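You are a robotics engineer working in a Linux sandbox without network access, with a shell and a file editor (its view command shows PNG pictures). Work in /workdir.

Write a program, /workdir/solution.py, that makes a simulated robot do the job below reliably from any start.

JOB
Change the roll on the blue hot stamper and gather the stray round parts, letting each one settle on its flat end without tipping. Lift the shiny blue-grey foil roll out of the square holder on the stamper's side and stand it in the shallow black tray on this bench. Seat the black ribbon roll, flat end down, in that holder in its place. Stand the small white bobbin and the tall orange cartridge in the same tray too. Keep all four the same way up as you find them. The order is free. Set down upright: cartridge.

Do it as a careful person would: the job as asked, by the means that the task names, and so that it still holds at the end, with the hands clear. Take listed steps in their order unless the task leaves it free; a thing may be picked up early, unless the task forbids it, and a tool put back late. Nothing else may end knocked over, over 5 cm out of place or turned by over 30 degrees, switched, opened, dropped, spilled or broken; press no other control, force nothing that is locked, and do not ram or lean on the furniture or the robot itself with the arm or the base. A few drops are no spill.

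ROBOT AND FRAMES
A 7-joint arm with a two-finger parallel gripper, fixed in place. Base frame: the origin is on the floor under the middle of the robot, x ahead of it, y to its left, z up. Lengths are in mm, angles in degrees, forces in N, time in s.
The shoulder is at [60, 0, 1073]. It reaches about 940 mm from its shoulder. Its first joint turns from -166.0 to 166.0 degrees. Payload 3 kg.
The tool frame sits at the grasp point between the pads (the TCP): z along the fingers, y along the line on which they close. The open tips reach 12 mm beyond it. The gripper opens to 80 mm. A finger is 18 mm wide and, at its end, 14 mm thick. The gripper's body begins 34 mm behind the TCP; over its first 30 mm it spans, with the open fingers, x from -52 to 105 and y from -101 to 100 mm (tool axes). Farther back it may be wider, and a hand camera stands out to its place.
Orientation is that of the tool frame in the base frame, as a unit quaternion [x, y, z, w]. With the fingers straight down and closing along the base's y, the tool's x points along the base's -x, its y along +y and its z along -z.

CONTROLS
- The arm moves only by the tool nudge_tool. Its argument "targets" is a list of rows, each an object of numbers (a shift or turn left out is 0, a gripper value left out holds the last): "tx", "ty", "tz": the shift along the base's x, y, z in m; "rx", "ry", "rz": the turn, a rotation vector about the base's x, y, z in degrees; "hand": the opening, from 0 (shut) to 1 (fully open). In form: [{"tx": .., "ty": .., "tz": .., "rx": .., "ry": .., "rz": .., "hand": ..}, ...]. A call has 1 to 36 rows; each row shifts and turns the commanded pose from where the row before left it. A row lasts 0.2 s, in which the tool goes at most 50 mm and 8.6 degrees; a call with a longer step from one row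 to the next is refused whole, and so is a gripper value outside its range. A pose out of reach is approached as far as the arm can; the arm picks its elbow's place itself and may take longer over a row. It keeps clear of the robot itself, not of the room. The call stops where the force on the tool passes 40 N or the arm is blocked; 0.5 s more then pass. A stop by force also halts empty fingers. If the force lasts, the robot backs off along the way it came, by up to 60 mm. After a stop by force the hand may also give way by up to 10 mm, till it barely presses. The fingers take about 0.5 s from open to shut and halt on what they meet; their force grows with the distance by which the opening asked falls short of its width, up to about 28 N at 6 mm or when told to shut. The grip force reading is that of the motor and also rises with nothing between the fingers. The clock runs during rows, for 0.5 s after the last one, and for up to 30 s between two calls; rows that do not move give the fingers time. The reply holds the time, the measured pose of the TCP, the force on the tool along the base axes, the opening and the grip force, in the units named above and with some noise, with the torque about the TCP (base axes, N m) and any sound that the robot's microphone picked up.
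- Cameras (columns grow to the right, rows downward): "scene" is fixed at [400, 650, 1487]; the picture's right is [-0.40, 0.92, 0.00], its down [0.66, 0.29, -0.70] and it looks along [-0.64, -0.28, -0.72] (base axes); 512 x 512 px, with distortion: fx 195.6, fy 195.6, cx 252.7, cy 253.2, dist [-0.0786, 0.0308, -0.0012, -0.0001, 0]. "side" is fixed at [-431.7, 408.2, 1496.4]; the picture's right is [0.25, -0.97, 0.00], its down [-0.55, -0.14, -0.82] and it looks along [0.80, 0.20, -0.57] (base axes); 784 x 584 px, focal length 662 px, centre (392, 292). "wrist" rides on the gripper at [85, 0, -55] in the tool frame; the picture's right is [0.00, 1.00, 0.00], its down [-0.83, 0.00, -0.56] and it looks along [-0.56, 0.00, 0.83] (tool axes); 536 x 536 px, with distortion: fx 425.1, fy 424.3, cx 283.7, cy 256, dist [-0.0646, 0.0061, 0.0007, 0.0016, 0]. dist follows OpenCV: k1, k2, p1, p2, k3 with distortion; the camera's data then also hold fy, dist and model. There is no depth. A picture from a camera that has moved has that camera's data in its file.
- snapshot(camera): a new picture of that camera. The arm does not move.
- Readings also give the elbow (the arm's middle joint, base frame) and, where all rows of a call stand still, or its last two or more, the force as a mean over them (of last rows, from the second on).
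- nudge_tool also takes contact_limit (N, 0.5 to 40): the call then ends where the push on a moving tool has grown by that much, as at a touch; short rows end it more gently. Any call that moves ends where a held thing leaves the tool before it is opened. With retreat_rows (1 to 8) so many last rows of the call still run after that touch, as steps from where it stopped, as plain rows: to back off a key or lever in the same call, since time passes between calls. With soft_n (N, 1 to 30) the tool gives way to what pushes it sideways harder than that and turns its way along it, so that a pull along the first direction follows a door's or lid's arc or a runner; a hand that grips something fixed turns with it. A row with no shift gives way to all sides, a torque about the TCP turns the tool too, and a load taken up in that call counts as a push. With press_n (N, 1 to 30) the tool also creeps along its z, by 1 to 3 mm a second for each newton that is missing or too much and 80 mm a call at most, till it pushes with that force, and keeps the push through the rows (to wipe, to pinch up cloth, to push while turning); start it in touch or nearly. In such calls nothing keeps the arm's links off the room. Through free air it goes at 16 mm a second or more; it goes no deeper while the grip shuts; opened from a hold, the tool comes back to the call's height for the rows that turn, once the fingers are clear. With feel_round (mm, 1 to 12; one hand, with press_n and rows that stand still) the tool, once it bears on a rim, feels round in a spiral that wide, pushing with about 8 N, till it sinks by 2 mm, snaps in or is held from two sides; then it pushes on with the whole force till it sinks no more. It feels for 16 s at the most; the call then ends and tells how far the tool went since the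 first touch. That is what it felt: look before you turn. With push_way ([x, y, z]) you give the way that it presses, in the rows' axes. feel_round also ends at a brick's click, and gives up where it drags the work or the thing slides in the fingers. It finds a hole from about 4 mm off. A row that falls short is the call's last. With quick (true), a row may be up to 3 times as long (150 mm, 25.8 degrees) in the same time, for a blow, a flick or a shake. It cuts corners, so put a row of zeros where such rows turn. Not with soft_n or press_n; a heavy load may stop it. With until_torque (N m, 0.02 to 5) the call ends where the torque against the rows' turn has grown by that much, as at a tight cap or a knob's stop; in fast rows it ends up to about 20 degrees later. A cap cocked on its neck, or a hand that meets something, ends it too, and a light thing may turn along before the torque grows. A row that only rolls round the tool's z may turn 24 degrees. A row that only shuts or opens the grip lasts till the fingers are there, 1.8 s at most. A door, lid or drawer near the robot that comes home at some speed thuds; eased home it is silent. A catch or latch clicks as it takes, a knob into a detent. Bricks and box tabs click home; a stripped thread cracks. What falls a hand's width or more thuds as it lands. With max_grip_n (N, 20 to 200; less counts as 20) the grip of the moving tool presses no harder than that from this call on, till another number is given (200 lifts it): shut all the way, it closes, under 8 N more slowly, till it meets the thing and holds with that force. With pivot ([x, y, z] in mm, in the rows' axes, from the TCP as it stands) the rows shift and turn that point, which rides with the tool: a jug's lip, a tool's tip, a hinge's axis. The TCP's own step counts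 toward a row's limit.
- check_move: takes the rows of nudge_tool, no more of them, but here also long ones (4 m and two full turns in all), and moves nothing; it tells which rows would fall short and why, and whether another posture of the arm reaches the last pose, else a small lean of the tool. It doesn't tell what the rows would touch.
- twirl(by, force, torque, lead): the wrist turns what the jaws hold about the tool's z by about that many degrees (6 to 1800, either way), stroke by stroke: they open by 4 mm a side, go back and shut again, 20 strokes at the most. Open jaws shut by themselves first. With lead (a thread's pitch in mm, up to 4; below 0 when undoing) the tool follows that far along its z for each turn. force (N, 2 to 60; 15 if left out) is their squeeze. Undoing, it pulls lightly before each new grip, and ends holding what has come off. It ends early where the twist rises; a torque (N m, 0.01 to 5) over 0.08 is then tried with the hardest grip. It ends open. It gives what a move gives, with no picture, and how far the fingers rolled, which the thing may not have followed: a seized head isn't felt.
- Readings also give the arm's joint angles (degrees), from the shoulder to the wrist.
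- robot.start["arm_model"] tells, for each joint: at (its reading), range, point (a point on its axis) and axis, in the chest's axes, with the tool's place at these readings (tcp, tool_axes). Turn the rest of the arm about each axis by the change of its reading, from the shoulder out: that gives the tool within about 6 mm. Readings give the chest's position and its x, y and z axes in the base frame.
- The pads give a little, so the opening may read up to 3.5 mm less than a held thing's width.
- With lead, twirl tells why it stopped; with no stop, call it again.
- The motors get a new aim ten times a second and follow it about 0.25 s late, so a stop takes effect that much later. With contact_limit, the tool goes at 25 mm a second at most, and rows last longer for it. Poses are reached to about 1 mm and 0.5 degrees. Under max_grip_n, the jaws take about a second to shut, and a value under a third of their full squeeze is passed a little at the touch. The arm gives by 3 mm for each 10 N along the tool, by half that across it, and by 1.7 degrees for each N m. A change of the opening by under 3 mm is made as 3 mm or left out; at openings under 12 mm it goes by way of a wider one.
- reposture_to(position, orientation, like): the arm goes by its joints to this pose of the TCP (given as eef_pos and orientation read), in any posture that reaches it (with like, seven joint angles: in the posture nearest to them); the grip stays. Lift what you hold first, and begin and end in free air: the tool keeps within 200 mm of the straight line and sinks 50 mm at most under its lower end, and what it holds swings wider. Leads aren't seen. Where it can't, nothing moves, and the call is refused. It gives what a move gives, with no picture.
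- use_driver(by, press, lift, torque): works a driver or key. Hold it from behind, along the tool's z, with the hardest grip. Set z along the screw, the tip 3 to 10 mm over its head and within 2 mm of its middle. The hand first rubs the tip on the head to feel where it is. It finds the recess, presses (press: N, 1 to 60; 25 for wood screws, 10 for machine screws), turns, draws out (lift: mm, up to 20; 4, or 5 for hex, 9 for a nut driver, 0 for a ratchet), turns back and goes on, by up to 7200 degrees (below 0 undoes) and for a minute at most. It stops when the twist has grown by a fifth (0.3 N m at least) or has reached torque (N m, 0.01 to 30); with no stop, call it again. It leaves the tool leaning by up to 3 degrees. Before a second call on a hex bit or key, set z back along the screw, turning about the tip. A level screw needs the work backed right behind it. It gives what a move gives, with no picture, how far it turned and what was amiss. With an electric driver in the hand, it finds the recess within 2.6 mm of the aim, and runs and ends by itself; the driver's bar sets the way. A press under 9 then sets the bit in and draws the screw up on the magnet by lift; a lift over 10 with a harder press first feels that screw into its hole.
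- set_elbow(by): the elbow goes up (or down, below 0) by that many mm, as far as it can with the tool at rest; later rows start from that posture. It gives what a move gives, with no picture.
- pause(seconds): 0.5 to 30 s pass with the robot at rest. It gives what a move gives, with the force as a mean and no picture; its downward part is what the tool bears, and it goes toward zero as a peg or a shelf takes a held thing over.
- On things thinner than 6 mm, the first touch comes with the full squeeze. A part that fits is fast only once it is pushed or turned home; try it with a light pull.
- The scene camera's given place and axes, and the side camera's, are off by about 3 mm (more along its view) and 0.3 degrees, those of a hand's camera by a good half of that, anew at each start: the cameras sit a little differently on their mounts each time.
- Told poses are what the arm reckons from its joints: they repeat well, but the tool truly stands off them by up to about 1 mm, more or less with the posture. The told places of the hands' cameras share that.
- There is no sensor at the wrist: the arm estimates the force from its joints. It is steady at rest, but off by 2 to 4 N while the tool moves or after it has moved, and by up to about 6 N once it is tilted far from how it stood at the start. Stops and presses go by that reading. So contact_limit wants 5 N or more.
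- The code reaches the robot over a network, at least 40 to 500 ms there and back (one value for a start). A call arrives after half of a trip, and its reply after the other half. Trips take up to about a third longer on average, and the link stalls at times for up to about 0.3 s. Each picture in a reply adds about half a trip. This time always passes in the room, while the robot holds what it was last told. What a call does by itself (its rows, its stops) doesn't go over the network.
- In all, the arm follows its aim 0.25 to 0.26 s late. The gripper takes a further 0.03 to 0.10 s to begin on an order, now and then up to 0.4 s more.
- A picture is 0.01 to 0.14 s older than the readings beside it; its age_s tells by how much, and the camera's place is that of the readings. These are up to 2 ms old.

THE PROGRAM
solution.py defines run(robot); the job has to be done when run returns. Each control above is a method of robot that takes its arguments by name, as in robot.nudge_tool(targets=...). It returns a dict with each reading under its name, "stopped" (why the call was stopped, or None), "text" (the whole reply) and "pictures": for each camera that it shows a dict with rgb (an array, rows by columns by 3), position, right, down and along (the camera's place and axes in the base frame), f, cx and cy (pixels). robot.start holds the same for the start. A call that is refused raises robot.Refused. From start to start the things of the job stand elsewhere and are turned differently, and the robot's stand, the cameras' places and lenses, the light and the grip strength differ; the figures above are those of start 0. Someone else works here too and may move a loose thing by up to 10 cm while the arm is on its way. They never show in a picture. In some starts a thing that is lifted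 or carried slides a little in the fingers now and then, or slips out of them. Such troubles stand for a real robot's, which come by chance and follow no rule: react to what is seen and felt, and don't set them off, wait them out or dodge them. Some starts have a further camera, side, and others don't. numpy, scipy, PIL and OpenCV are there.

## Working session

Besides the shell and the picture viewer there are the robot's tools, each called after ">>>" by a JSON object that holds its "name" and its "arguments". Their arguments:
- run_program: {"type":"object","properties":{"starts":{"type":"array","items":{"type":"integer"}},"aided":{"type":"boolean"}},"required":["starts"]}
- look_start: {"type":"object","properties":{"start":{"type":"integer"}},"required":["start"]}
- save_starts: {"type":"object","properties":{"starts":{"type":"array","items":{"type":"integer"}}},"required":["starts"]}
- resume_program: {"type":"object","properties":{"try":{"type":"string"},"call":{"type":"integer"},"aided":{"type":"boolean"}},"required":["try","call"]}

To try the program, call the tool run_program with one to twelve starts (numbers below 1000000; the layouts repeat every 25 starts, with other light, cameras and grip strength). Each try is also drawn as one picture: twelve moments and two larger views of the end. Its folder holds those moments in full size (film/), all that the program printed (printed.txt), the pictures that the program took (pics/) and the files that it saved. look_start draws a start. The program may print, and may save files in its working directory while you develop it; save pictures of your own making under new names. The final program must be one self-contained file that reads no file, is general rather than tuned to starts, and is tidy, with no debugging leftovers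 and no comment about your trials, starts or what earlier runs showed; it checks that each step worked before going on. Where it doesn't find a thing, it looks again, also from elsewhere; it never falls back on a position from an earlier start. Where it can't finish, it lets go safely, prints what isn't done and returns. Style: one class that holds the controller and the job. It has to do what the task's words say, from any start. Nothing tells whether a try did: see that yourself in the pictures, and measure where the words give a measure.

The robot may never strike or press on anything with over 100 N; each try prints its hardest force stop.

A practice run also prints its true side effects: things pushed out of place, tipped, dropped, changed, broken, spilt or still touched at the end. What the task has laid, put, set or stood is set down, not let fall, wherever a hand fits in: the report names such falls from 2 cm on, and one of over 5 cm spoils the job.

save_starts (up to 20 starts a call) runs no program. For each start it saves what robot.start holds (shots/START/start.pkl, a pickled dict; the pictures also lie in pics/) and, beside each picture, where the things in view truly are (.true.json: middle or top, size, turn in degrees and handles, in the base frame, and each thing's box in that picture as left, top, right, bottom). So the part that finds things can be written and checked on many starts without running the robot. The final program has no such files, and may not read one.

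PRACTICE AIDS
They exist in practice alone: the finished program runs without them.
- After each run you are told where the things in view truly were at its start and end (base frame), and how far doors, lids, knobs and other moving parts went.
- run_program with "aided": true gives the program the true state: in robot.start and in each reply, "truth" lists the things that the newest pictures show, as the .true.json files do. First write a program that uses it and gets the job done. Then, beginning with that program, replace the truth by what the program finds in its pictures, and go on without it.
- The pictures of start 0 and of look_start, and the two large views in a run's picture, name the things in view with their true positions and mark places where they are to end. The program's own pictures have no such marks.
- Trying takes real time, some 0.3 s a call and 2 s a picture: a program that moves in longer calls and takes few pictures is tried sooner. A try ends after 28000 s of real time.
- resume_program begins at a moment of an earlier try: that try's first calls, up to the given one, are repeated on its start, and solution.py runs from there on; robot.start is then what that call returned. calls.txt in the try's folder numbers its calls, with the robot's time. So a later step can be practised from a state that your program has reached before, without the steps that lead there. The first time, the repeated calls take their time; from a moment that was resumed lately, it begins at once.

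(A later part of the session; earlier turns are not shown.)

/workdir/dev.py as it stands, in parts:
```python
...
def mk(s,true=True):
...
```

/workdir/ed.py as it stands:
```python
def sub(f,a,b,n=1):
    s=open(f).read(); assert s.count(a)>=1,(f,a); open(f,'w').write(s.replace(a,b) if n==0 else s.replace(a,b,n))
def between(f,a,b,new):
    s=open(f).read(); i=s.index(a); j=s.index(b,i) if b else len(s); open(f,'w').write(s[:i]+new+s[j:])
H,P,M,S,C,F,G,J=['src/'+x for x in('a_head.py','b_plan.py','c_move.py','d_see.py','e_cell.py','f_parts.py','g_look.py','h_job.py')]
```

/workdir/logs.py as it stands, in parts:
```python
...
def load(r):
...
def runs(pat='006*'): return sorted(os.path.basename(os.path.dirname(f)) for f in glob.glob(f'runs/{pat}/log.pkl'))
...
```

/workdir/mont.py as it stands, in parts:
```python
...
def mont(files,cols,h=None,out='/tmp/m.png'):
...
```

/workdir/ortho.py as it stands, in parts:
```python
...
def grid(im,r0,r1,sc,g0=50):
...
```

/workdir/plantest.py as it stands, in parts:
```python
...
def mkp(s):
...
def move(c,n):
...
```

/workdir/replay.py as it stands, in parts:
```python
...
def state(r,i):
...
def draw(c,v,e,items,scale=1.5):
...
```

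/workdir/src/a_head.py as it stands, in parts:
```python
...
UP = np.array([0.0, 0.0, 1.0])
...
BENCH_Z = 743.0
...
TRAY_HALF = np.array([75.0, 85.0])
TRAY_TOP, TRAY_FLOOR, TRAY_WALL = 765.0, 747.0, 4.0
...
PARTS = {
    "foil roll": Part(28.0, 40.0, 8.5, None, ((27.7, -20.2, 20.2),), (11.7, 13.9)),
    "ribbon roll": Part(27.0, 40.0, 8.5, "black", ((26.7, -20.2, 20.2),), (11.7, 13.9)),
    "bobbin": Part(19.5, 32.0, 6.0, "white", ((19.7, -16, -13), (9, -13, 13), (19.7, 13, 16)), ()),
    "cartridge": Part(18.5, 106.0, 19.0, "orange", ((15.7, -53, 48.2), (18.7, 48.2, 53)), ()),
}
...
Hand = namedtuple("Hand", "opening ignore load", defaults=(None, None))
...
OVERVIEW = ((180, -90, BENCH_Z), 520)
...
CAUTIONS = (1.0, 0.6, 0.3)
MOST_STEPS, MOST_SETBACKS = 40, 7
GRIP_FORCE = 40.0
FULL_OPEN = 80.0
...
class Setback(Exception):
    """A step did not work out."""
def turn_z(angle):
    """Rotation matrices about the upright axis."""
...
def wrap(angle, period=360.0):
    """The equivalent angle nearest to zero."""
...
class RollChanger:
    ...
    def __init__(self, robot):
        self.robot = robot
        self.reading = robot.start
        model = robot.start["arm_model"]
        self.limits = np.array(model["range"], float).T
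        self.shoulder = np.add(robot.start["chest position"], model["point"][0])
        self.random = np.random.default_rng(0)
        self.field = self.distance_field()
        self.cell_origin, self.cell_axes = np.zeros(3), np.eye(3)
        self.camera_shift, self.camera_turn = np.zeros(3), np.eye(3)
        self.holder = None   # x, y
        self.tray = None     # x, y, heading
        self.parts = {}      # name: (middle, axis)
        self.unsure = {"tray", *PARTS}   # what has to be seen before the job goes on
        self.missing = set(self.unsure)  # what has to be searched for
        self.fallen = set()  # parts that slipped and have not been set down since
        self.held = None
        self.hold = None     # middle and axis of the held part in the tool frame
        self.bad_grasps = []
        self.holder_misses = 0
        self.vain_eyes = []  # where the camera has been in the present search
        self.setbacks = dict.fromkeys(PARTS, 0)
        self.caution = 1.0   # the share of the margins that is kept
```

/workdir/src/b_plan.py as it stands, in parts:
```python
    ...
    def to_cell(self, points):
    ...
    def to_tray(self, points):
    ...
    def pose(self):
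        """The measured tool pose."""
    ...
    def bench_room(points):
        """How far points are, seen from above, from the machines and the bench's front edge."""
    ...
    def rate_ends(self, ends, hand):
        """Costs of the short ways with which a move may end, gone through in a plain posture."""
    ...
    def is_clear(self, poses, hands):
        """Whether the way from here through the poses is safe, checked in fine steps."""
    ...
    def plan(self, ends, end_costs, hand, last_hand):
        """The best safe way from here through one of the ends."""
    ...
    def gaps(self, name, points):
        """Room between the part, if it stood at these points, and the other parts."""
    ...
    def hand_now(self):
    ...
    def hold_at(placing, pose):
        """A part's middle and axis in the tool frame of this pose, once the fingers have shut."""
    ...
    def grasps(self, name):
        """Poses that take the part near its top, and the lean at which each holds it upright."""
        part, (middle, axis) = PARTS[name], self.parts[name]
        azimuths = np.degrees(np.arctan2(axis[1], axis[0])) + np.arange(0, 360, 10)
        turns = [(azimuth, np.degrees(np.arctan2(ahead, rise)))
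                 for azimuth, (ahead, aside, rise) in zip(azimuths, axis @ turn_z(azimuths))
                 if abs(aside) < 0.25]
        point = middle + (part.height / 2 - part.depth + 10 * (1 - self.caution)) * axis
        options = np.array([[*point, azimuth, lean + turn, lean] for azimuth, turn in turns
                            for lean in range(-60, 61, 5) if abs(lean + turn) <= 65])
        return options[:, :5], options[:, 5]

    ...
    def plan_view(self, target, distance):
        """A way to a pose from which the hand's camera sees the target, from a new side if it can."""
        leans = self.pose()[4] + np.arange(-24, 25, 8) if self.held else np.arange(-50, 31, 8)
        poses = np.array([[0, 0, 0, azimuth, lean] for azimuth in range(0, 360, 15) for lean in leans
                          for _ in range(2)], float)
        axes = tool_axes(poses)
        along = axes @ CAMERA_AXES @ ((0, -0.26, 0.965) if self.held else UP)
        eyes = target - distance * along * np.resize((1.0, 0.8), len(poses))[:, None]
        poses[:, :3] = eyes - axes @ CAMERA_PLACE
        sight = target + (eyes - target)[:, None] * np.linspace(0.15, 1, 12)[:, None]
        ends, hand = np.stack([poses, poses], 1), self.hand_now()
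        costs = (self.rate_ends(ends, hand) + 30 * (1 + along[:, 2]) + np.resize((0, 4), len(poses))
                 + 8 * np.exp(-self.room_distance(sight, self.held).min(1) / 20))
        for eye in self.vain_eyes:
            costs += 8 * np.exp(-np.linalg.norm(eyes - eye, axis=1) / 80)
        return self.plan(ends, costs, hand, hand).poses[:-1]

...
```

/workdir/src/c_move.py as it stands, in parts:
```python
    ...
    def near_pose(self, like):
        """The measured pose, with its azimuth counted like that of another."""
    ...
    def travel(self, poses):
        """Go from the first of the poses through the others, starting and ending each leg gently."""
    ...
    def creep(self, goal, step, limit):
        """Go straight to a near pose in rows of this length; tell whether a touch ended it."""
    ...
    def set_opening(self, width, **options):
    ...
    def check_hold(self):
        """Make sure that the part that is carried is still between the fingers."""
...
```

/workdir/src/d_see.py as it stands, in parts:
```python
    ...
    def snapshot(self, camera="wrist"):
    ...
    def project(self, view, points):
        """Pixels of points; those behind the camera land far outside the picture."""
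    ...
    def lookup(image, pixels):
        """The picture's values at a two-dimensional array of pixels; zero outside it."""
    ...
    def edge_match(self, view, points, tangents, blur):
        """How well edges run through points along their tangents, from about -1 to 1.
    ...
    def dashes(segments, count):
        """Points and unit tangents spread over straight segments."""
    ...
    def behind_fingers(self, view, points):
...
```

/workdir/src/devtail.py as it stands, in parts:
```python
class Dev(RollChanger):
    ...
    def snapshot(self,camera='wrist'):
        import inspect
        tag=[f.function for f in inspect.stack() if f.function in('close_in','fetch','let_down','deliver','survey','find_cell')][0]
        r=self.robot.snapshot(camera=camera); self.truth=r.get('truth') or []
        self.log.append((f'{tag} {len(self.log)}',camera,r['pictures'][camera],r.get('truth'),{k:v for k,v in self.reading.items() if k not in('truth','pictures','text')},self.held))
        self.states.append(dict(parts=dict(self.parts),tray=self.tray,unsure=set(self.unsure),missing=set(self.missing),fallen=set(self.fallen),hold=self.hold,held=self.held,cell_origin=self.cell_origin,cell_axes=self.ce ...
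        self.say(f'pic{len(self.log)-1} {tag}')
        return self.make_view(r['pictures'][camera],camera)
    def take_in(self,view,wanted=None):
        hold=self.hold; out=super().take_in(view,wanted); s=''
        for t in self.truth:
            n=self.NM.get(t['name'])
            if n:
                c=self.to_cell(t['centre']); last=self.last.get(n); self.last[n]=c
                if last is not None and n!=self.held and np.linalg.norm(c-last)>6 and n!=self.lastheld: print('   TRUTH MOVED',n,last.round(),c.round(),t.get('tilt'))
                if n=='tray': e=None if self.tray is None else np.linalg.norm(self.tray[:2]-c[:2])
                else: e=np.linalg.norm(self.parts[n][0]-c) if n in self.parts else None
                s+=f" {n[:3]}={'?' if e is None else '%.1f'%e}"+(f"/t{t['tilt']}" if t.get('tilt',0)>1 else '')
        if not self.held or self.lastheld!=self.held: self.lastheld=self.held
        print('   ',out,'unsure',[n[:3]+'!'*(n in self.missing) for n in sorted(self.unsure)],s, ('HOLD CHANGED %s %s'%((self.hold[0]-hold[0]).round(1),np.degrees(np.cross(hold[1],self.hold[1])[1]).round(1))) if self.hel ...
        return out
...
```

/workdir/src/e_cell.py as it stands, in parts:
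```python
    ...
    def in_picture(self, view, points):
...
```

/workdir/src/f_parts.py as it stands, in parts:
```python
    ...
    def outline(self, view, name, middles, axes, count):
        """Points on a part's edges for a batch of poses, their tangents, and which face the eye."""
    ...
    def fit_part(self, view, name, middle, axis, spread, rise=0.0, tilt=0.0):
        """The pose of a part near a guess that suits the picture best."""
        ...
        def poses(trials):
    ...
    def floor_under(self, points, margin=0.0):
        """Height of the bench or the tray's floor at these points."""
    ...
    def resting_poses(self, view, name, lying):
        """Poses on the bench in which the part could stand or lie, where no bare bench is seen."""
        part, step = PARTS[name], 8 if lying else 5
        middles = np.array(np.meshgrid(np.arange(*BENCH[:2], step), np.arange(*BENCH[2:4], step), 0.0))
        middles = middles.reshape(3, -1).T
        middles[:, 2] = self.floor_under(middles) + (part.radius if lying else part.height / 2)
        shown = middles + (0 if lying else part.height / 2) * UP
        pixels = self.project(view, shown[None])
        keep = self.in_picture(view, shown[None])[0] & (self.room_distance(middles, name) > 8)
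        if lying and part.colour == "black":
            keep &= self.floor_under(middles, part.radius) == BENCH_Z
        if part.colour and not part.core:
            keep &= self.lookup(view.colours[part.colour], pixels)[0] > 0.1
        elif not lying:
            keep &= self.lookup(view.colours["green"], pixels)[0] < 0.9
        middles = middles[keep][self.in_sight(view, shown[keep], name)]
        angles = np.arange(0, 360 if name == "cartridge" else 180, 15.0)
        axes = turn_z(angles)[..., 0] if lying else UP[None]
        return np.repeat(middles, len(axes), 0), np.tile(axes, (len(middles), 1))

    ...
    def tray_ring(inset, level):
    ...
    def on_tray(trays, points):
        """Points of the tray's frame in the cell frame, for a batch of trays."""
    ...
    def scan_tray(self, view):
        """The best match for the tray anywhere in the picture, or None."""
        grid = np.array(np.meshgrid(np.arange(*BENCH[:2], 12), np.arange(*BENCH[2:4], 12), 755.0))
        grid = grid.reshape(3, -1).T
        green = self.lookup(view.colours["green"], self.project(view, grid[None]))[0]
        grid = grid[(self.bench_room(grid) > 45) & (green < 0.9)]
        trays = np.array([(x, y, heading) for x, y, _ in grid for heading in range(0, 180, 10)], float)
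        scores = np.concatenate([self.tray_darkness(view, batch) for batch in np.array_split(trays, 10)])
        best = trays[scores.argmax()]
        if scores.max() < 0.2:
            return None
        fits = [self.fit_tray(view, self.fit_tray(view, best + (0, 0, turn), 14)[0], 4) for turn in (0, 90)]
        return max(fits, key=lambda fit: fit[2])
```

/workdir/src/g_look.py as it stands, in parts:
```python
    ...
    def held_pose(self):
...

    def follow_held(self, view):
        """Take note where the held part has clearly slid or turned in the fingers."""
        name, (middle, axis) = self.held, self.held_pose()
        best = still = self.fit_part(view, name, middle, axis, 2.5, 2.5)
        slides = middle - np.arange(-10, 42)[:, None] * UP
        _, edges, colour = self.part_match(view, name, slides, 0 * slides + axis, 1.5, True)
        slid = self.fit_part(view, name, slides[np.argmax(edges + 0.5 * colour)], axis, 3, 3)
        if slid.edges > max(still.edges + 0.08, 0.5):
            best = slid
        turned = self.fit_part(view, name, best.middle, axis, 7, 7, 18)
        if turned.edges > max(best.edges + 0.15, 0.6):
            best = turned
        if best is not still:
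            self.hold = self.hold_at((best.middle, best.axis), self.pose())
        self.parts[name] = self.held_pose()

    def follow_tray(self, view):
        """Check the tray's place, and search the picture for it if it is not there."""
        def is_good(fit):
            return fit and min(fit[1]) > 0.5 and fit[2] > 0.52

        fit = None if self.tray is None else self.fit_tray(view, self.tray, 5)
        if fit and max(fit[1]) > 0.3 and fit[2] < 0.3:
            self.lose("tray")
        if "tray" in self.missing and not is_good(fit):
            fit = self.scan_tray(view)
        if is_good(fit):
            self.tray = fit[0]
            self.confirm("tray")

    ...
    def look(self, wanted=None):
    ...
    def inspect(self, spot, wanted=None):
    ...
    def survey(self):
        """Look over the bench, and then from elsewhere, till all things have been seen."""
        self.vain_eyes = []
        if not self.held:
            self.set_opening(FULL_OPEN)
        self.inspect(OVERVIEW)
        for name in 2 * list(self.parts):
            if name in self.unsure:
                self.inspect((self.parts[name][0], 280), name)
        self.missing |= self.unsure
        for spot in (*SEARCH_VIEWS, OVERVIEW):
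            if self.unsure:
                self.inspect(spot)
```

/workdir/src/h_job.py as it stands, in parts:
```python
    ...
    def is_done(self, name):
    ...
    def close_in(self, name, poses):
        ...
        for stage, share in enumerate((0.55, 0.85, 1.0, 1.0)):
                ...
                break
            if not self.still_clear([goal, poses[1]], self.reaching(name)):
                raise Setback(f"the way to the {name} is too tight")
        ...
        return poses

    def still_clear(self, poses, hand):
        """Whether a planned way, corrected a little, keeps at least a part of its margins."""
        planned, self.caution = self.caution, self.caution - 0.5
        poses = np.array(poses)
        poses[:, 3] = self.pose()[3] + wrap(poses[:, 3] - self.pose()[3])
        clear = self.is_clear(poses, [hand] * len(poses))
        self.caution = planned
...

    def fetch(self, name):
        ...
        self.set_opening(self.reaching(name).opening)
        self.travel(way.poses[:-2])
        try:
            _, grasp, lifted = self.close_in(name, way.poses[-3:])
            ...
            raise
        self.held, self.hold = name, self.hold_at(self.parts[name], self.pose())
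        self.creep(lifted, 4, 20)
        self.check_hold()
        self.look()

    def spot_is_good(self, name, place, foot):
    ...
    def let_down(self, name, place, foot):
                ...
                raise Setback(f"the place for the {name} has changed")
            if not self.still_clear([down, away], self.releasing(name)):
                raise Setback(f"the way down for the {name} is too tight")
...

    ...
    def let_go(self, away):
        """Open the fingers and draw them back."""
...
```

View /tmp/m.png

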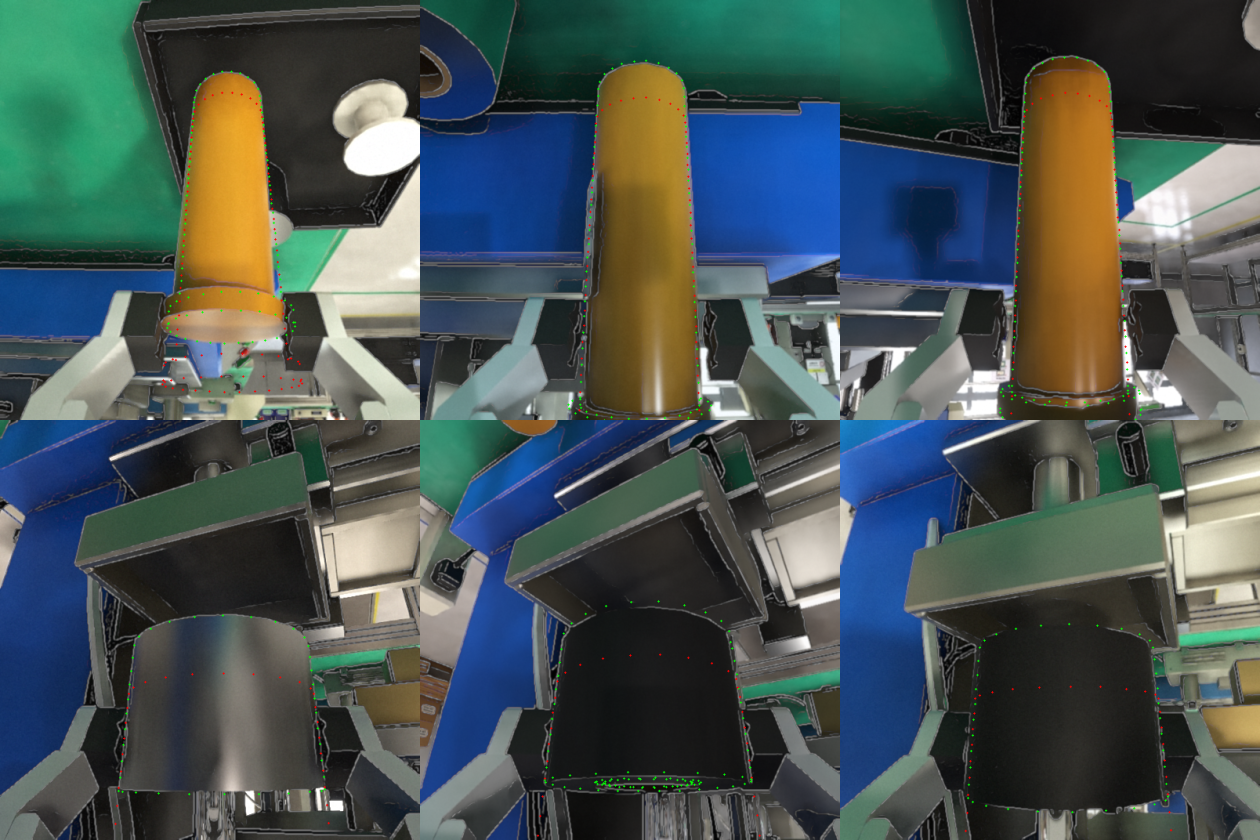

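```bash
cd /workdir; python3 - <<'E'
from ed import *
between(G,'    def follow_held','    def follow_tray','''    def slide_in(self, view):
        """By how much the held part has clearly slid down, judged by the edges that lie across."""
        middle, axis = self.held_pose()
        ahead, drops = (grid.ravel() for grid in np.mgrid[-2:3, -12:42])
        middles = middle + np.outer(ahead, turn_z(self.pose()[3])[:, 0]) - np.outer(drops, UP)
        points, tangents, weights = self.outline(view, self.held, middles, 0 * middles + axis, 24)
        weights *= (1 - tangents[..., 2] ** 2) * self.in_picture(view, points)
        weights *= ~self.behind_fingers(view, points.reshape(-1, 3)).reshape(weights.shape)
        scores = (self.edge_match(view, points, tangents, 0.6) * weights).sum(1) / (weights.sum(1) + 4)
        clear = scores.max() > max(scores[abs(drops) < 3].max() + 0.12, 0.3)
        return drops[scores.argmax()] if clear else 0

    def follow_held(self, view):
        """Take note where the held part has clearly slid or turned in the fingers."""
        name, (middle, axis) = self.held, self.held_pose()
        middle = middle - self.slide_in(view) * UP
        straight = self.fit_part(view, name, middle, axis, 2.5, 2.5)
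        turned = self.fit_part(view, name, middle, axis, 7, 7, 18)
        if turned.edges > max(straight.edges + 0.15, 0.6):
            middle, axis = turned.middle, turned.axis
        self.parts[name] = (middle, axis)
        self.hold = self.hold_at(self.parts[name], self.pose())

''')
E
export OMP_NUM_THREADS=1; python3 t2.py '00[78]_start[3589]' > /tmp/a.txt 2>&1 & python3 t2.py '008_start[12]?' > /tmp/b.txt 2>&1; wait; cat /tmp/a.txt /tmp/b.txt
```

```text
start3 8 foi l40 true slide -0 [[0.7, 0.1], [6.0, 0.1], [15.0, 0.1]]
start3 9 foi l39 true slide 0 [[1.3, 0.3], [17.0, 0.3], [15.0, 0.3]]
start3 19 rib l40 true slide 2 [[1.5, 0.2], [6.0, 0.2], [15.0, 0.2]]
start5 41 car l-20 true slide -0 [[0.5, 0.1], [6.0, 0.1], [7.0, 0.1]]
start5 42 car l-20 true slide 1 [[0.7, 0.0], [6.0, 0.0], [8.0, 0.0]]
start9 53 rib l35 true slide -1 [[1.0, 0.0], [2.2, 1.2], [15.0, 0.0]]
start9 54 rib l35 true slide -1 [[1.1, 0.2], [6.0, 0.2], [15.0, 0.2]]
start9 61 car l20 true slide 22 [[1.6, 2.0], [1.6, 2.1], [27.0, 0.1]]
start9 62 car l21 true slide 22 [[21.7, 0.0], [1.4, 1.8], [1.2, 0.0]]
start9 63 car l20 true slide 22 [[22.0, 0.3], [1.3, 2.0], [0.7, 0.3]]
52
start11 12 foi l-50 true slide 14 [[3.4, 0.1], [6.1, 0.1], [3.1, 0.1]]
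start11 32 bob l-10 true slide 25 [[25.8, 0.4], [7.9, 0.4], [15.9, 0.4]]
start13 34 car l-5 true slide -0 [[0.4, 0.4], [6.0, 0.4], [7.0, 0.4]]
start14 10 foi l35 true slide -1 [[0.7, 0.1], [1.5, 0.5], [7.9, 11.4]]
start14 11 foi l35 true slide -1 [[0.8, 0.0], [7.8, 15.6], [8.5, 14.4]]
start15 6 foi l35 true slide 0 [[0.3, 0.1], [1.1, 0.7], [15.0, 0.1]]
start15 17 rib l25 true slide 1 [[1.4, 0.1], [6.0, 0.1], [15.0, 0.1]]
start20 26 bob l-40 true slide 4 [[4.1, 0.1], [1.1, 0.1], [1.1, 0.1]]
start20 27 bob l-40 true slide 4 [[4.0, 0.1], [1.0, 0.1], [1.0, 0.1]]
start20 35 car l-35 true slide 0 [[0.4, 0.0], [6.0, 0.0], [15.0, 0.0]]
start20 37 car l-36 true slide -1 [[0.7, 0.0], [6.0, 0.0], [15.0, 0.0]]
81
```

```bash
cd /workdir; python3 - <<'E'
from ed import *
sub(G,'''        clear = scores.max() > max(scores[abs(drops) < 3].max() + 0.12, 0.3)
''','''        # The fingers close a little farther when a part has slid down to their tips.
        at_tips, self.grip = self.reading["grip_width"] < self.grip - 0.7, self.reading["grip_width"]
        if at_tips:
            return drops[np.argmax(scores - (drops < 8))]
        clear = scores.max() > max(scores[abs(drops) < 3].max() + 0.12, 0.3)
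''')
sub(G,'max(straight.edges + 0.15, 0.6)','max(straight.edges + 0.2, 0.65)')
sub(H,'''        self.bad_grasps = []
''','''        self.grip = 0.0      # the opening at which it was held when last seen
        self.bad_grasps = []
''')
sub(J,'''        self.held, self.hold = name, self.hold_at(self.parts[name], self.pose())
        self.creep(lifted, 4, 20)
        self.check_hold()
        self.look()
''','''        placing = self.parts[name]
        hold = self.hold_at(placing, self.pose())
        self.held, self.hold, self.grip = name, hold, self.reading["grip_width"]
        self.creep(lifted, 4, 20)
        self.check_hold()
        self.look()
        if np.linalg.norm(self.hold[0] - hold[0]) > 6 and self.setbacks[name] < MOST_SETBACKS // 2:
            self.creep(grasp, 1.5, 6)
            self.check_hold()
            self.parts[name] = placing
            self.let_go(way.poses[-3])
            raise Setback(f"the {name} slid in the fingers and was put back")
''')
sub(J,'''        self.travel(way.poses[:-2])
        away = self.let_down''','''        route = way.poses[:-2]
        self.travel(route[:2])
        for i in range(2, len(route)):
            self.look()
            if not self.still_clear(route[i:], self.hand_now()):
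                raise Setback(f"the way for the {name} is no longer clear")
            self.travel(route[i - 1:i + 1])
        away = self.let_down''')
sub(J,'''        poses[:, 3] = self.pose()[3] + wrap(poses[:, 3] - self.pose()[3])
''','''        poses[:, 3] += self.pose()[3] - self.near_pose(poses[0])[3]
''')
sub(J,'''    def still_clear(self, poses, hand):
        """Whether a planned way, corrected a little, keeps at least a part of its margins."""''','''    def still_clear(self, poses, hand):
        """Whether a planned way, from its present pose on, still keeps a part of its margins."""''')
sub(J,'self.is_clear(poses, [hand] * len(poses))','self.is_clear(poses[1:], [hand] * len(poses))')
sub(J,'self.still_clear(route[i:],','self.still_clear(route[i - 1:],')
sub(J,'self.still_clear([goal, poses[1]],','self.still_clear([poses[0], goal, poses[1]],')
sub(J,'self.still_clear([down, away],','self.still_clear([hover, down, away],')
sub(H,'MOST_STEPS, MOST_SETBACKS = 40, 7','MOST_STEPS, MOST_SETBACKS = 60, 12')
sub('src/devtail.py',"if self.held and hold is not self.hold else ''","if self.held and (np.linalg.norm(hold[0]-self.hold[0])>1.5 or hold[1]@self.hold[1]<.9995) else ''")
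sub('src/devtail.py',"hold=self.hold,held","grip=self.grip,hold=self.hold,held")
E
python3 - <<'E'
import re,glob
for f in sorted(glob.glob('runs/008*/dbg.txt')):
    L=open(f).read().split('\n'); last={}; out=[]
    for i,l in enumerate(L):
        if ' pic' in l: pic=' '.join(l.split()[1:3])
        for n,v in re.findall(r'(\w\w\w)=([\d.]+)',l):
            v=float(v)
            if v>3.5 and abs(v-last.get(n,0))>0.4: out.append(f'{pic} {n}={v}')
            last[n]=v
    print(f[9:-8],'; '.join(out[:14]))
E
```

```text
start10 pic1 find_cell tra=3.7; pic8 let_down foi=8.8; pic9 let_down foi=12.1; pic36 survey car=8.6
start11 pic1 find_cell tra=4.2; pic17 close_in rib=200.1; pic23 fetch rib=8.6; pic24 let_down rib=8.0; pic26 deliver rib=7.7; pic32 fetch bob=14.5; pic34 survey rib=7.2; pic48 fetch car=29.6; pic49 let_down foi=77.4; pic49 let_down tra=48.8; pic49 let_down bob=45.3; pic49 let_down car=20.1; pic50 survey foi=79.1; pic50 survey car=75.9
start12 pic7 survey foi=5.0; pic43 survey foi=5.1
start13 pic39 survey tra=4.9
start14 pic8 let_down foi=8.1; pic11 let_down foi=7.4; pic12 let_down foi=6.2; pic13 let_down foi=5.0
start15 pic7 let_down tra=6.6; pic9 deliver tra=4.4; pic19 survey tra=4.2; pic37 survey tra=4.7; pic38 survey foi=3.6; pic38 survey tra=5.3
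start20 pic1 find_cell tra=4.5; pic41 survey tra=4.0
start9 pic1 find_cell tra=6.6; pic1 find_cell tra=5.4; pic9 deliver tra=4.5; pic10 survey tra=6.8; pic21 fetch rib=6.1; pic40 survey car=13.5; pic41 close_in car=5.9; pic61 fetch car=13.5
```

```bash
cd /workdir; cat > t5.py <<'E'
from replay import *
for r in runs('008*'):
    L=load(r); S=pickle.load(open(f'runs/{r}/states.pkl','rb')); c=mk(int(r.split('start')[1]),False); out=[]
    for e,st,nx in zip(L,S,S[1:]):
        if 'tray' in e['T'] and nx['tray'] is not None and (st['tray'] is None or (st['tray']!=nx['tray']).any()):
            c.cell_origin,c.cell_axes=nx['cell_origin'],nx['cell_axes']; t=e['T']['tray']
            d=(nx['tray'][:2]-c.to_cell(t['centre'])[:2])@turn_z(nx['tray'][2])[:2,:2]
            out.append('%s%s:%.0f,%.0f,%.0f'%(e['tag'][0],e['tag'].split()[1],*d,wrap(nx['tray'][2]-t['yaw'],180)))
    print(r[4:],*out[:14])
ims=[]
for r,i in (('008_start9',10),('008_start15',7)):
    c,v,e=state(r,i); c.follow_tray(v); im=cv2.resize(np.clip(e['raw']['rgb'][...,::-1]*1.6,0,255).astype('u1'),None,fx=2,fy=2)
    for lv in (TRAY_TOP,BENCH_Z):
        p=c.on_tray(c.tray[None],c.dashes(c.tray_ring(0,lv),16)[0])
        for x,y in c.project(v,p)[0]: cv2.circle(im,(int(2*x+1),int(2*y+1)),2,(0,0,255) if lv>750 else (0,255,255),-1)
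    ims.append(im)
mont(ims,2,640)
E
OMP_NUM_THREADS=1 python3 t5.py
```

```text
start10 f1:-3,-1,0 d11:-1,-1,0 s12:1,-1,1 s21:1,-0,1 s30:-0,0,1 s36:1,0,0 s37:-1,-1,0 d45:-0,-1,-0 s46:-1,-0,0
start11 f1:2,1,-0 s6:-1,-0,-0 s16:-1,0,-1 s18:2,-1,-0 s27:3,-0,-0 s33:2,-1,-1 s34:0,-1,-0 s43:1,-1,-0 s52:-1,-0,0 s58:1,-1,0 s60:-1,-1,0 s61:-2,-1,0 s62:-1,-0,-0 s63:-1,-1,-0
start12 f1:-1,-2,0 s7:2,-1,0 s9:2,1,0 s18:1,1,0 s27:2,1,0 s36:1,1,0 s37:2,1,1 s38:1,1,0 s39:1,1,0 s40:1,1,0 s41:1,1,0 s42:1,1,0
start13 f1:-2,0,-0 s10:0,2,-0 s19:0,2,-1 s28:1,2,-0 s37:0,1,-1 s38:1,1,-1
start14 f1:1,-1,1 d14:3,1,0 s15:1,-0,0 s24:1,-1,0 d32:2,1,0 s33:1,-0,0 s42:1,0,0 s43:1,0,0
start15 f1:1,2,0 l7:7,1,0 d9:4,-2,-1 s10:4,2,-0 c11:2,-3,-1 s19:4,-1,-0 d27:1,-0,-1 s28:3,-1,-0 s37:3,3,0 s38:4,4,1
start20 f1:-2,-0,0 s2:-1,1,0 s12:-1,1,0 s21:-2,-0,-0 d29:0,-0,0 s30:0,1,-0 d38:0,1,-0 s39:0,0,-0 s40:-0,1,-0
start9 f1:-1,5,0 s10:7,1,1 s16:-0,1,-1 s25:-0,1,-1 d33:1,1,-0 s34:0,2,-0 s40:1,1,-0 s42:1,1,-0 s47:1,-1,-1 s56:0,1,-1 s65:0,1,-1 s66:0,-1,-1
```

View /tmp/m.png

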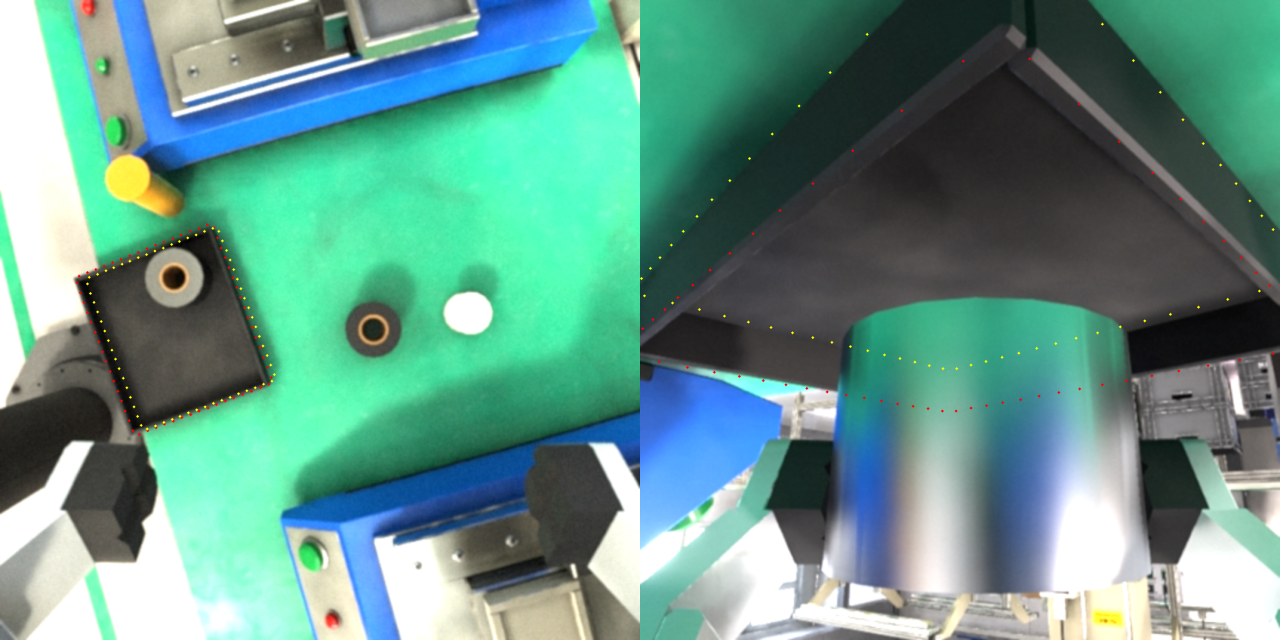

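```bash
cd /workdir; python3 - <<'E'
from ed import *
sub(G,'''            self.tray = fit[0]
''','''            self.tray = fit[0] if "tray" in self.missing else (self.tray + fit[0]) / 2
''')
E
cut -c1-130 runs/008_start11/dbg.txt | sed -n '126,153p' | grep -v "close_in\|True unsure"; cat > t6.py <<'E'
from replay import *
ims=[]
for i in (50,52,55,57,58,60):
    c,v,e=state('008_start11',i); c2=state('008_start11',i+1)[0]
    ims.append(draw(c,v,e,[(n,*p,(0,0,255)) for n,p in c2.parts.items()],1)); print(i,c2.parts['cartridge'],c.held)
mont(ims,3,420)
E
OMP_NUM_THREADS=1 python3 t6.py
```

```text
Setback: the place for the cartridge has changed.
339.4 stop [ 121.9 -140.1  963.4 -161.6  -15.2] F[0.3, -0.5, 0.9] w0.0 stopped in row 13: the held thing left the tool; the comman
341.9 pic50 survey [  79.5 -201.4  961.6 -165.1  -34. ] F[0.9, -2.1, 1.0] w0.0 
351.3 pic51 survey [ 169.4 -186.8  974.4  -44.7   -2. ] F[0.0, -1.1, 0.1] w0.0 
365.7 pic52 survey [  42.4    1.8 1170.5  179.9  -33.9] F[0.7, -1.1, 0.5] w0.0 
plan plan_fetch ('cartridge', 'tray') 1.0
388.6 pic57 fetch [ 202.5  -78.4  793.7 -142.   -31.8] F[0.1, -1.7, 0.6] w37.4 
    False unsure []  foi=1.1 tra=1.2 rib=7.2/t13 bob=1.7 car=1.5/t90 
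plan plan_carry ('cartridge', 'tray') 1.0
403.9 stop [161.1 -59.8 834.6 -30.9  -0.9] F[0.1, -0.1, 0.4] w0.0 stopped in row 9: the held thing left the tool; the commanded po
Setback: the cartridge slipped out of the fingers.
410.5 pic58 survey [ 199.3 -100.9 1170.8  -29.9  -25.9] F[-0.8, 0.0, -0.8] w80.0 
    False unsure ['rib']  foi=0.9 tra=1.6 rib=7.2/t13 bob=1.8 car=0.5/t90 
423.1 pic59 survey [  43.2    2.4 1170.   179.7  -33.8] F[-0.1, -0.7, 0.0] w80.0 
Setback: no way to the cartridge.
428.9 pic60 survey [ 217.1  -79.9 1169.3 -165.   -34. ] F[0.5, -1.9, 0.8] w80.0 
50 (array([ 121.9, -140.1,  796. ]), array([0., 0., 1.])) None
52 (array([175.7, -99.5, 764.9]), array([ 0.8,  0.6, -0. ])) None
55 (array([175.8, -99. , 763.2]), array([ 0.8,  0.6, -0. ])) None
57 (array([161.1, -59.8, 796. ]), array([0., 0., 1.])) cartridge
58 (array([180.2, -65.7, 762.3]), array([-0.8,  0.6,  0. ])) None
60 (array([180.2, -65.7, 762.3]), array([-0.8,  0.6,  0. ])) None
```

View /tmp/m.png

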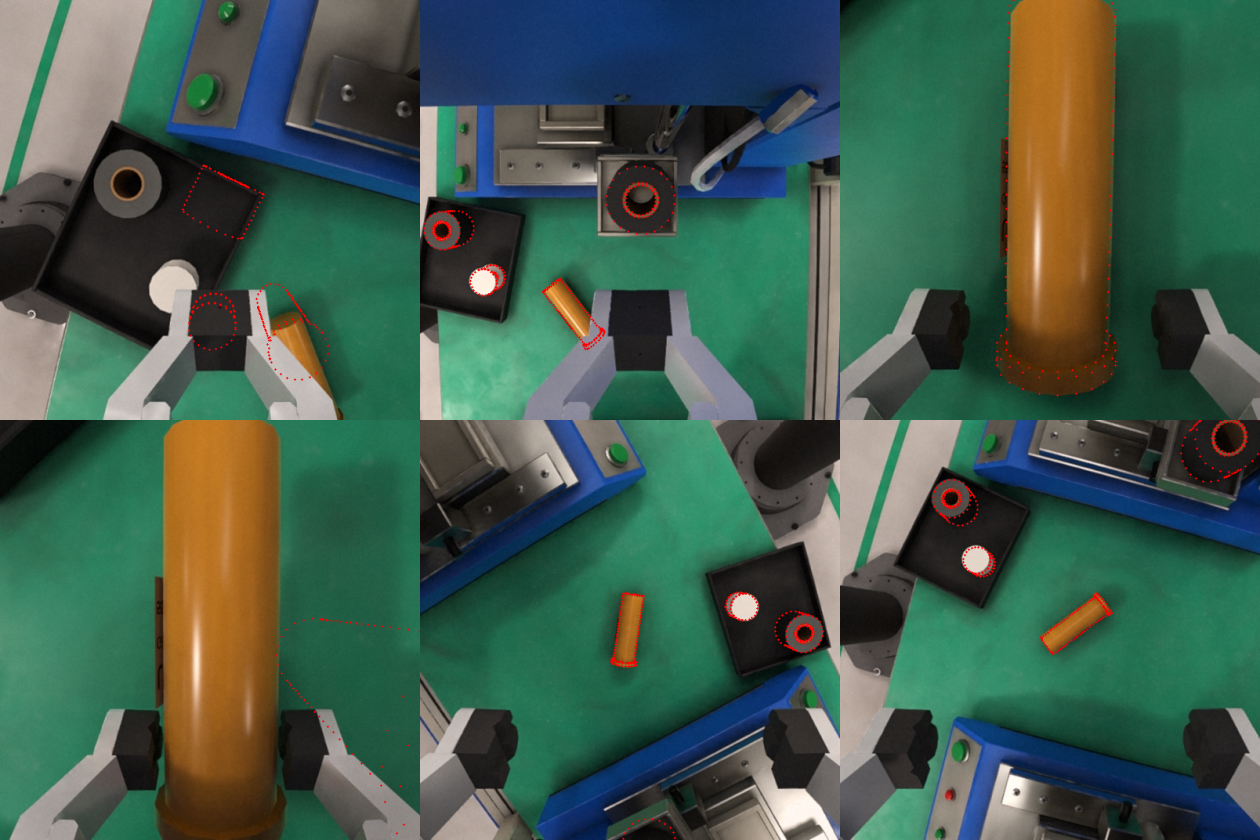

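```bash
cd /workdir; python3 - <<'E'
from ed import *
sub(F,'''        if lying and part.colour == "black":
            keep &= self.floor_under(middles, part.radius) == BENCH_Z
''','''        if lying and part.colour == "black":
            keep &= self.floor_under(middles, part.radius) == BENCH_Z
        elif lying:
            keep &= self.lookup(view.colours["black"], pixels)[0] < 0.5
''')
sub(P,'for lean in range(-60, 61, 5) if abs(lean + turn) <= 65])','for lean in range(-90, 91, 5) if abs(lean + turn) <= 65])')
sub(P,'''        return self.plan(ends, costs, hand, hand).poses[:-1]''','''        return self.plan(ends, costs, hand, last_hand).poses[:-1]''')
sub(P,'''        costs = (self.rate_ends(ends, hand) + 30 *''','''        last_hand = hand if self.held else Hand(FULL_OPEN)
        costs = (self.rate_ends(ends, last_hand) + 30 *''')
sub(G,'''        if not self.held:
            self.set_opening(FULL_OPEN)
        self.inspect(OVERVIEW)''','''        self.inspect(OVERVIEW)''')
sub(G,'''            return None
        view = self.snapshot()
''','''            return None
        if not self.held and self.reading["grip_width"] < FULL_OPEN - 5:
            self.set_opening(FULL_OPEN)
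        view = self.snapshot()
''')
E
cat > randtest.py <<'E'
from plantest import *
mode=sys.argv[1]; rng=np.random.default_rng(int(sys.argv[2]))
for k in range(int(sys.argv[3])):
    s=int(rng.integers(25)); c=mkp(s)
    n=rng.choice(list(PARTS)) if mode!='car' else 'cartridge'; p=PARTS[n]
    if n=='ribbon roll': c.parts['foil roll']=(np.r_[c.tray[:2],767],UP)
    old=c.parts[n][0]
    for _ in range(999):
        a=rng.uniform(0,2*np.pi); ax=UP if mode=='up' else np.array([np.cos(a),np.sin(a),0])
        if n=='foil roll' or mode!='up' or rng.random()<.3: xy=rng.uniform((20,-290),(340,60))
        else: xy=old[:2]+rng.uniform(40,100)*np.array([np.cos(a),np.sin(a)])
        m=np.r_[xy,743+(p.height/2 if mode=='up' else p.radius)]
        E=m+np.outer([-1,0,1],ax*(1,1,0))*(p.height/2-p.radius*.5)
        if c.bench_room(E).min()>p.radius+2 and c.gaps(n,E[:,:2]).min()>3 and (np.abs(c.to_tray(E))-TRAY_HALF).max(1).min()>p.radius+2: break
    c.parts[n]=(m,ax); t=time.time(); out=''
    for j in range(3):
        try: out+=move(c,n)
        except Setback as e: out+=' X'
        if c.is_done(n): break
    print('OK ' if c.is_done(n) else 'BAD',s,n[:3],xy.round(),'hd%.0f'%np.degrees(a) if mode!='up' else '',out,'%.0fs'%(time.time()-t),flush=True)
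E
export OMP_NUM_THREADS=1; timeout 550 python3 randtest.py up 1 70 > /tmp/a.txt 2>&1 & timeout 550 python3 randtest.py car 1 40 > /tmp/b.txt 2>&1; wait; grep -c OK /tmp/a.txt /tmp/b.txt; grep -v "^OK" /tmp/a.txt; echo; cut -c1-90 /tmp/b.txt
```

```text
/tmp/a.txt:67
/tmp/b.txt:20
BAD 11 foi [296.  17.]   X X X 5s
BAD 7 rib [227. -38.]   rib>b l25 L179 h38,41| rib>b l0 L0 h32,32| rib>b l-5 L0 h32,32| 12s
BAD 0 car [161. 160.]   X X X 25s

OK  11 car [66. 42.] hd342  car>t l30 L369 h55,51| 3s
OK  12 car [155.  -0.] hd112  car>t l0 L278 h56,72| 3s
BAD 6 car [126. -14.] hd194  X X X 1s
BAD 10 car [67. -3.] hd271  X X X 1s
BAD 1 car [81. -9.] hd283  X X X 1s
BAD 17 car [46.  9.] hd69  X X X 1s
OK  16 car [ 171. -194.] hd316  car>t l-50 L276 h48,39| 4s
BAD 21 car [227. -38.] hd3  X X X 1s
BAD 10 car [ 89. -66.] hd101  X X X 1s
OK  20 car [ 328. -237.] hd290  car>t l-50 L303 h60,50| 4s
OK  1 car [236.  32.] hd9  car>t C0.3,1.0 l-15 L355 h62,52,72| 6s
BAD 12 car [  77. -151.] hd249  X X X 1s
OK  12 car [142. -36.] hd228  car>t l0 L267 h54,48| 3s
OK  0 car [158.  14.] hd235  car>t l0 L314 h52,48| 3s
BAD 7 car [  43. -200.] hd92  X X X 1s
OK  15 car [155. -57.] hd135  car>t l0 L257 h59,48| 5s
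OK  14 car [289. -36.] hd211  car>t l-40 L276 h52,44| 4s
BAD 11 car [268. -13.] hd350  X X X 1s
OK  17 car [114. -21.] hd283  car>t l20 L248 h47,39| 4s
BAD 18 car [68. 48.] hd189  X X X 1s
BAD 12 car [  80. -153.] hd264  X X X 1s
BAD 10 car [ 289. -153.] hd83  X X X 1s
OK  24 car [ 242. -107.] hd225  car>t l-30 L150 h55,55| 4s
OK  24 car [ 225. -157.] hd130  car>t l-30 L153 h51,52| 4s
BAD 8 car [117.  60.] hd6  X X X 1s
BAD 9 car [292. -78.] hd94  X X X 1s
OK  5 car [136. -24.] hd227  car>t C0.6,1.0 l10 L183 h50,51| 4s
BAD 20 car [44. 47.] hd90  X X X 1s
OK  9 car [ 80. -54.] hd12  car>t l10 L219 h54,52| 4s
BAD 13 car [71. 43.] hd205  X X X 1s
BAD 20 car [ 50. -80.] hd130  X X X 1s
BAD 3 car [257. -62.] hd35  X X X 3s
OK  1 car [157. -50.] hd12  car>t l10 L233 h58,49| 4s
OK  15 car [ 300. -143.] hd122  car>t l-45 L268 h56,53| 3s
BAD 15 car [272.  30.] hd291  X X X 1s
OK  2 car [ 242. -233.] hd241  car>t l-30 L191 h55,50| 4s
OK  19 car [204.  48.] hd153  car>t l10 L211 h60,65| 4s
OK  0 car [ 288. -270.] hd165  car>t l-30 L241 h45,43| 4s
BAD 13 car [64. 54.] hd76  X X X 1s
OK  9 car [107. -88.] hd29  car>t l5 L265 h49,42| 4s
```

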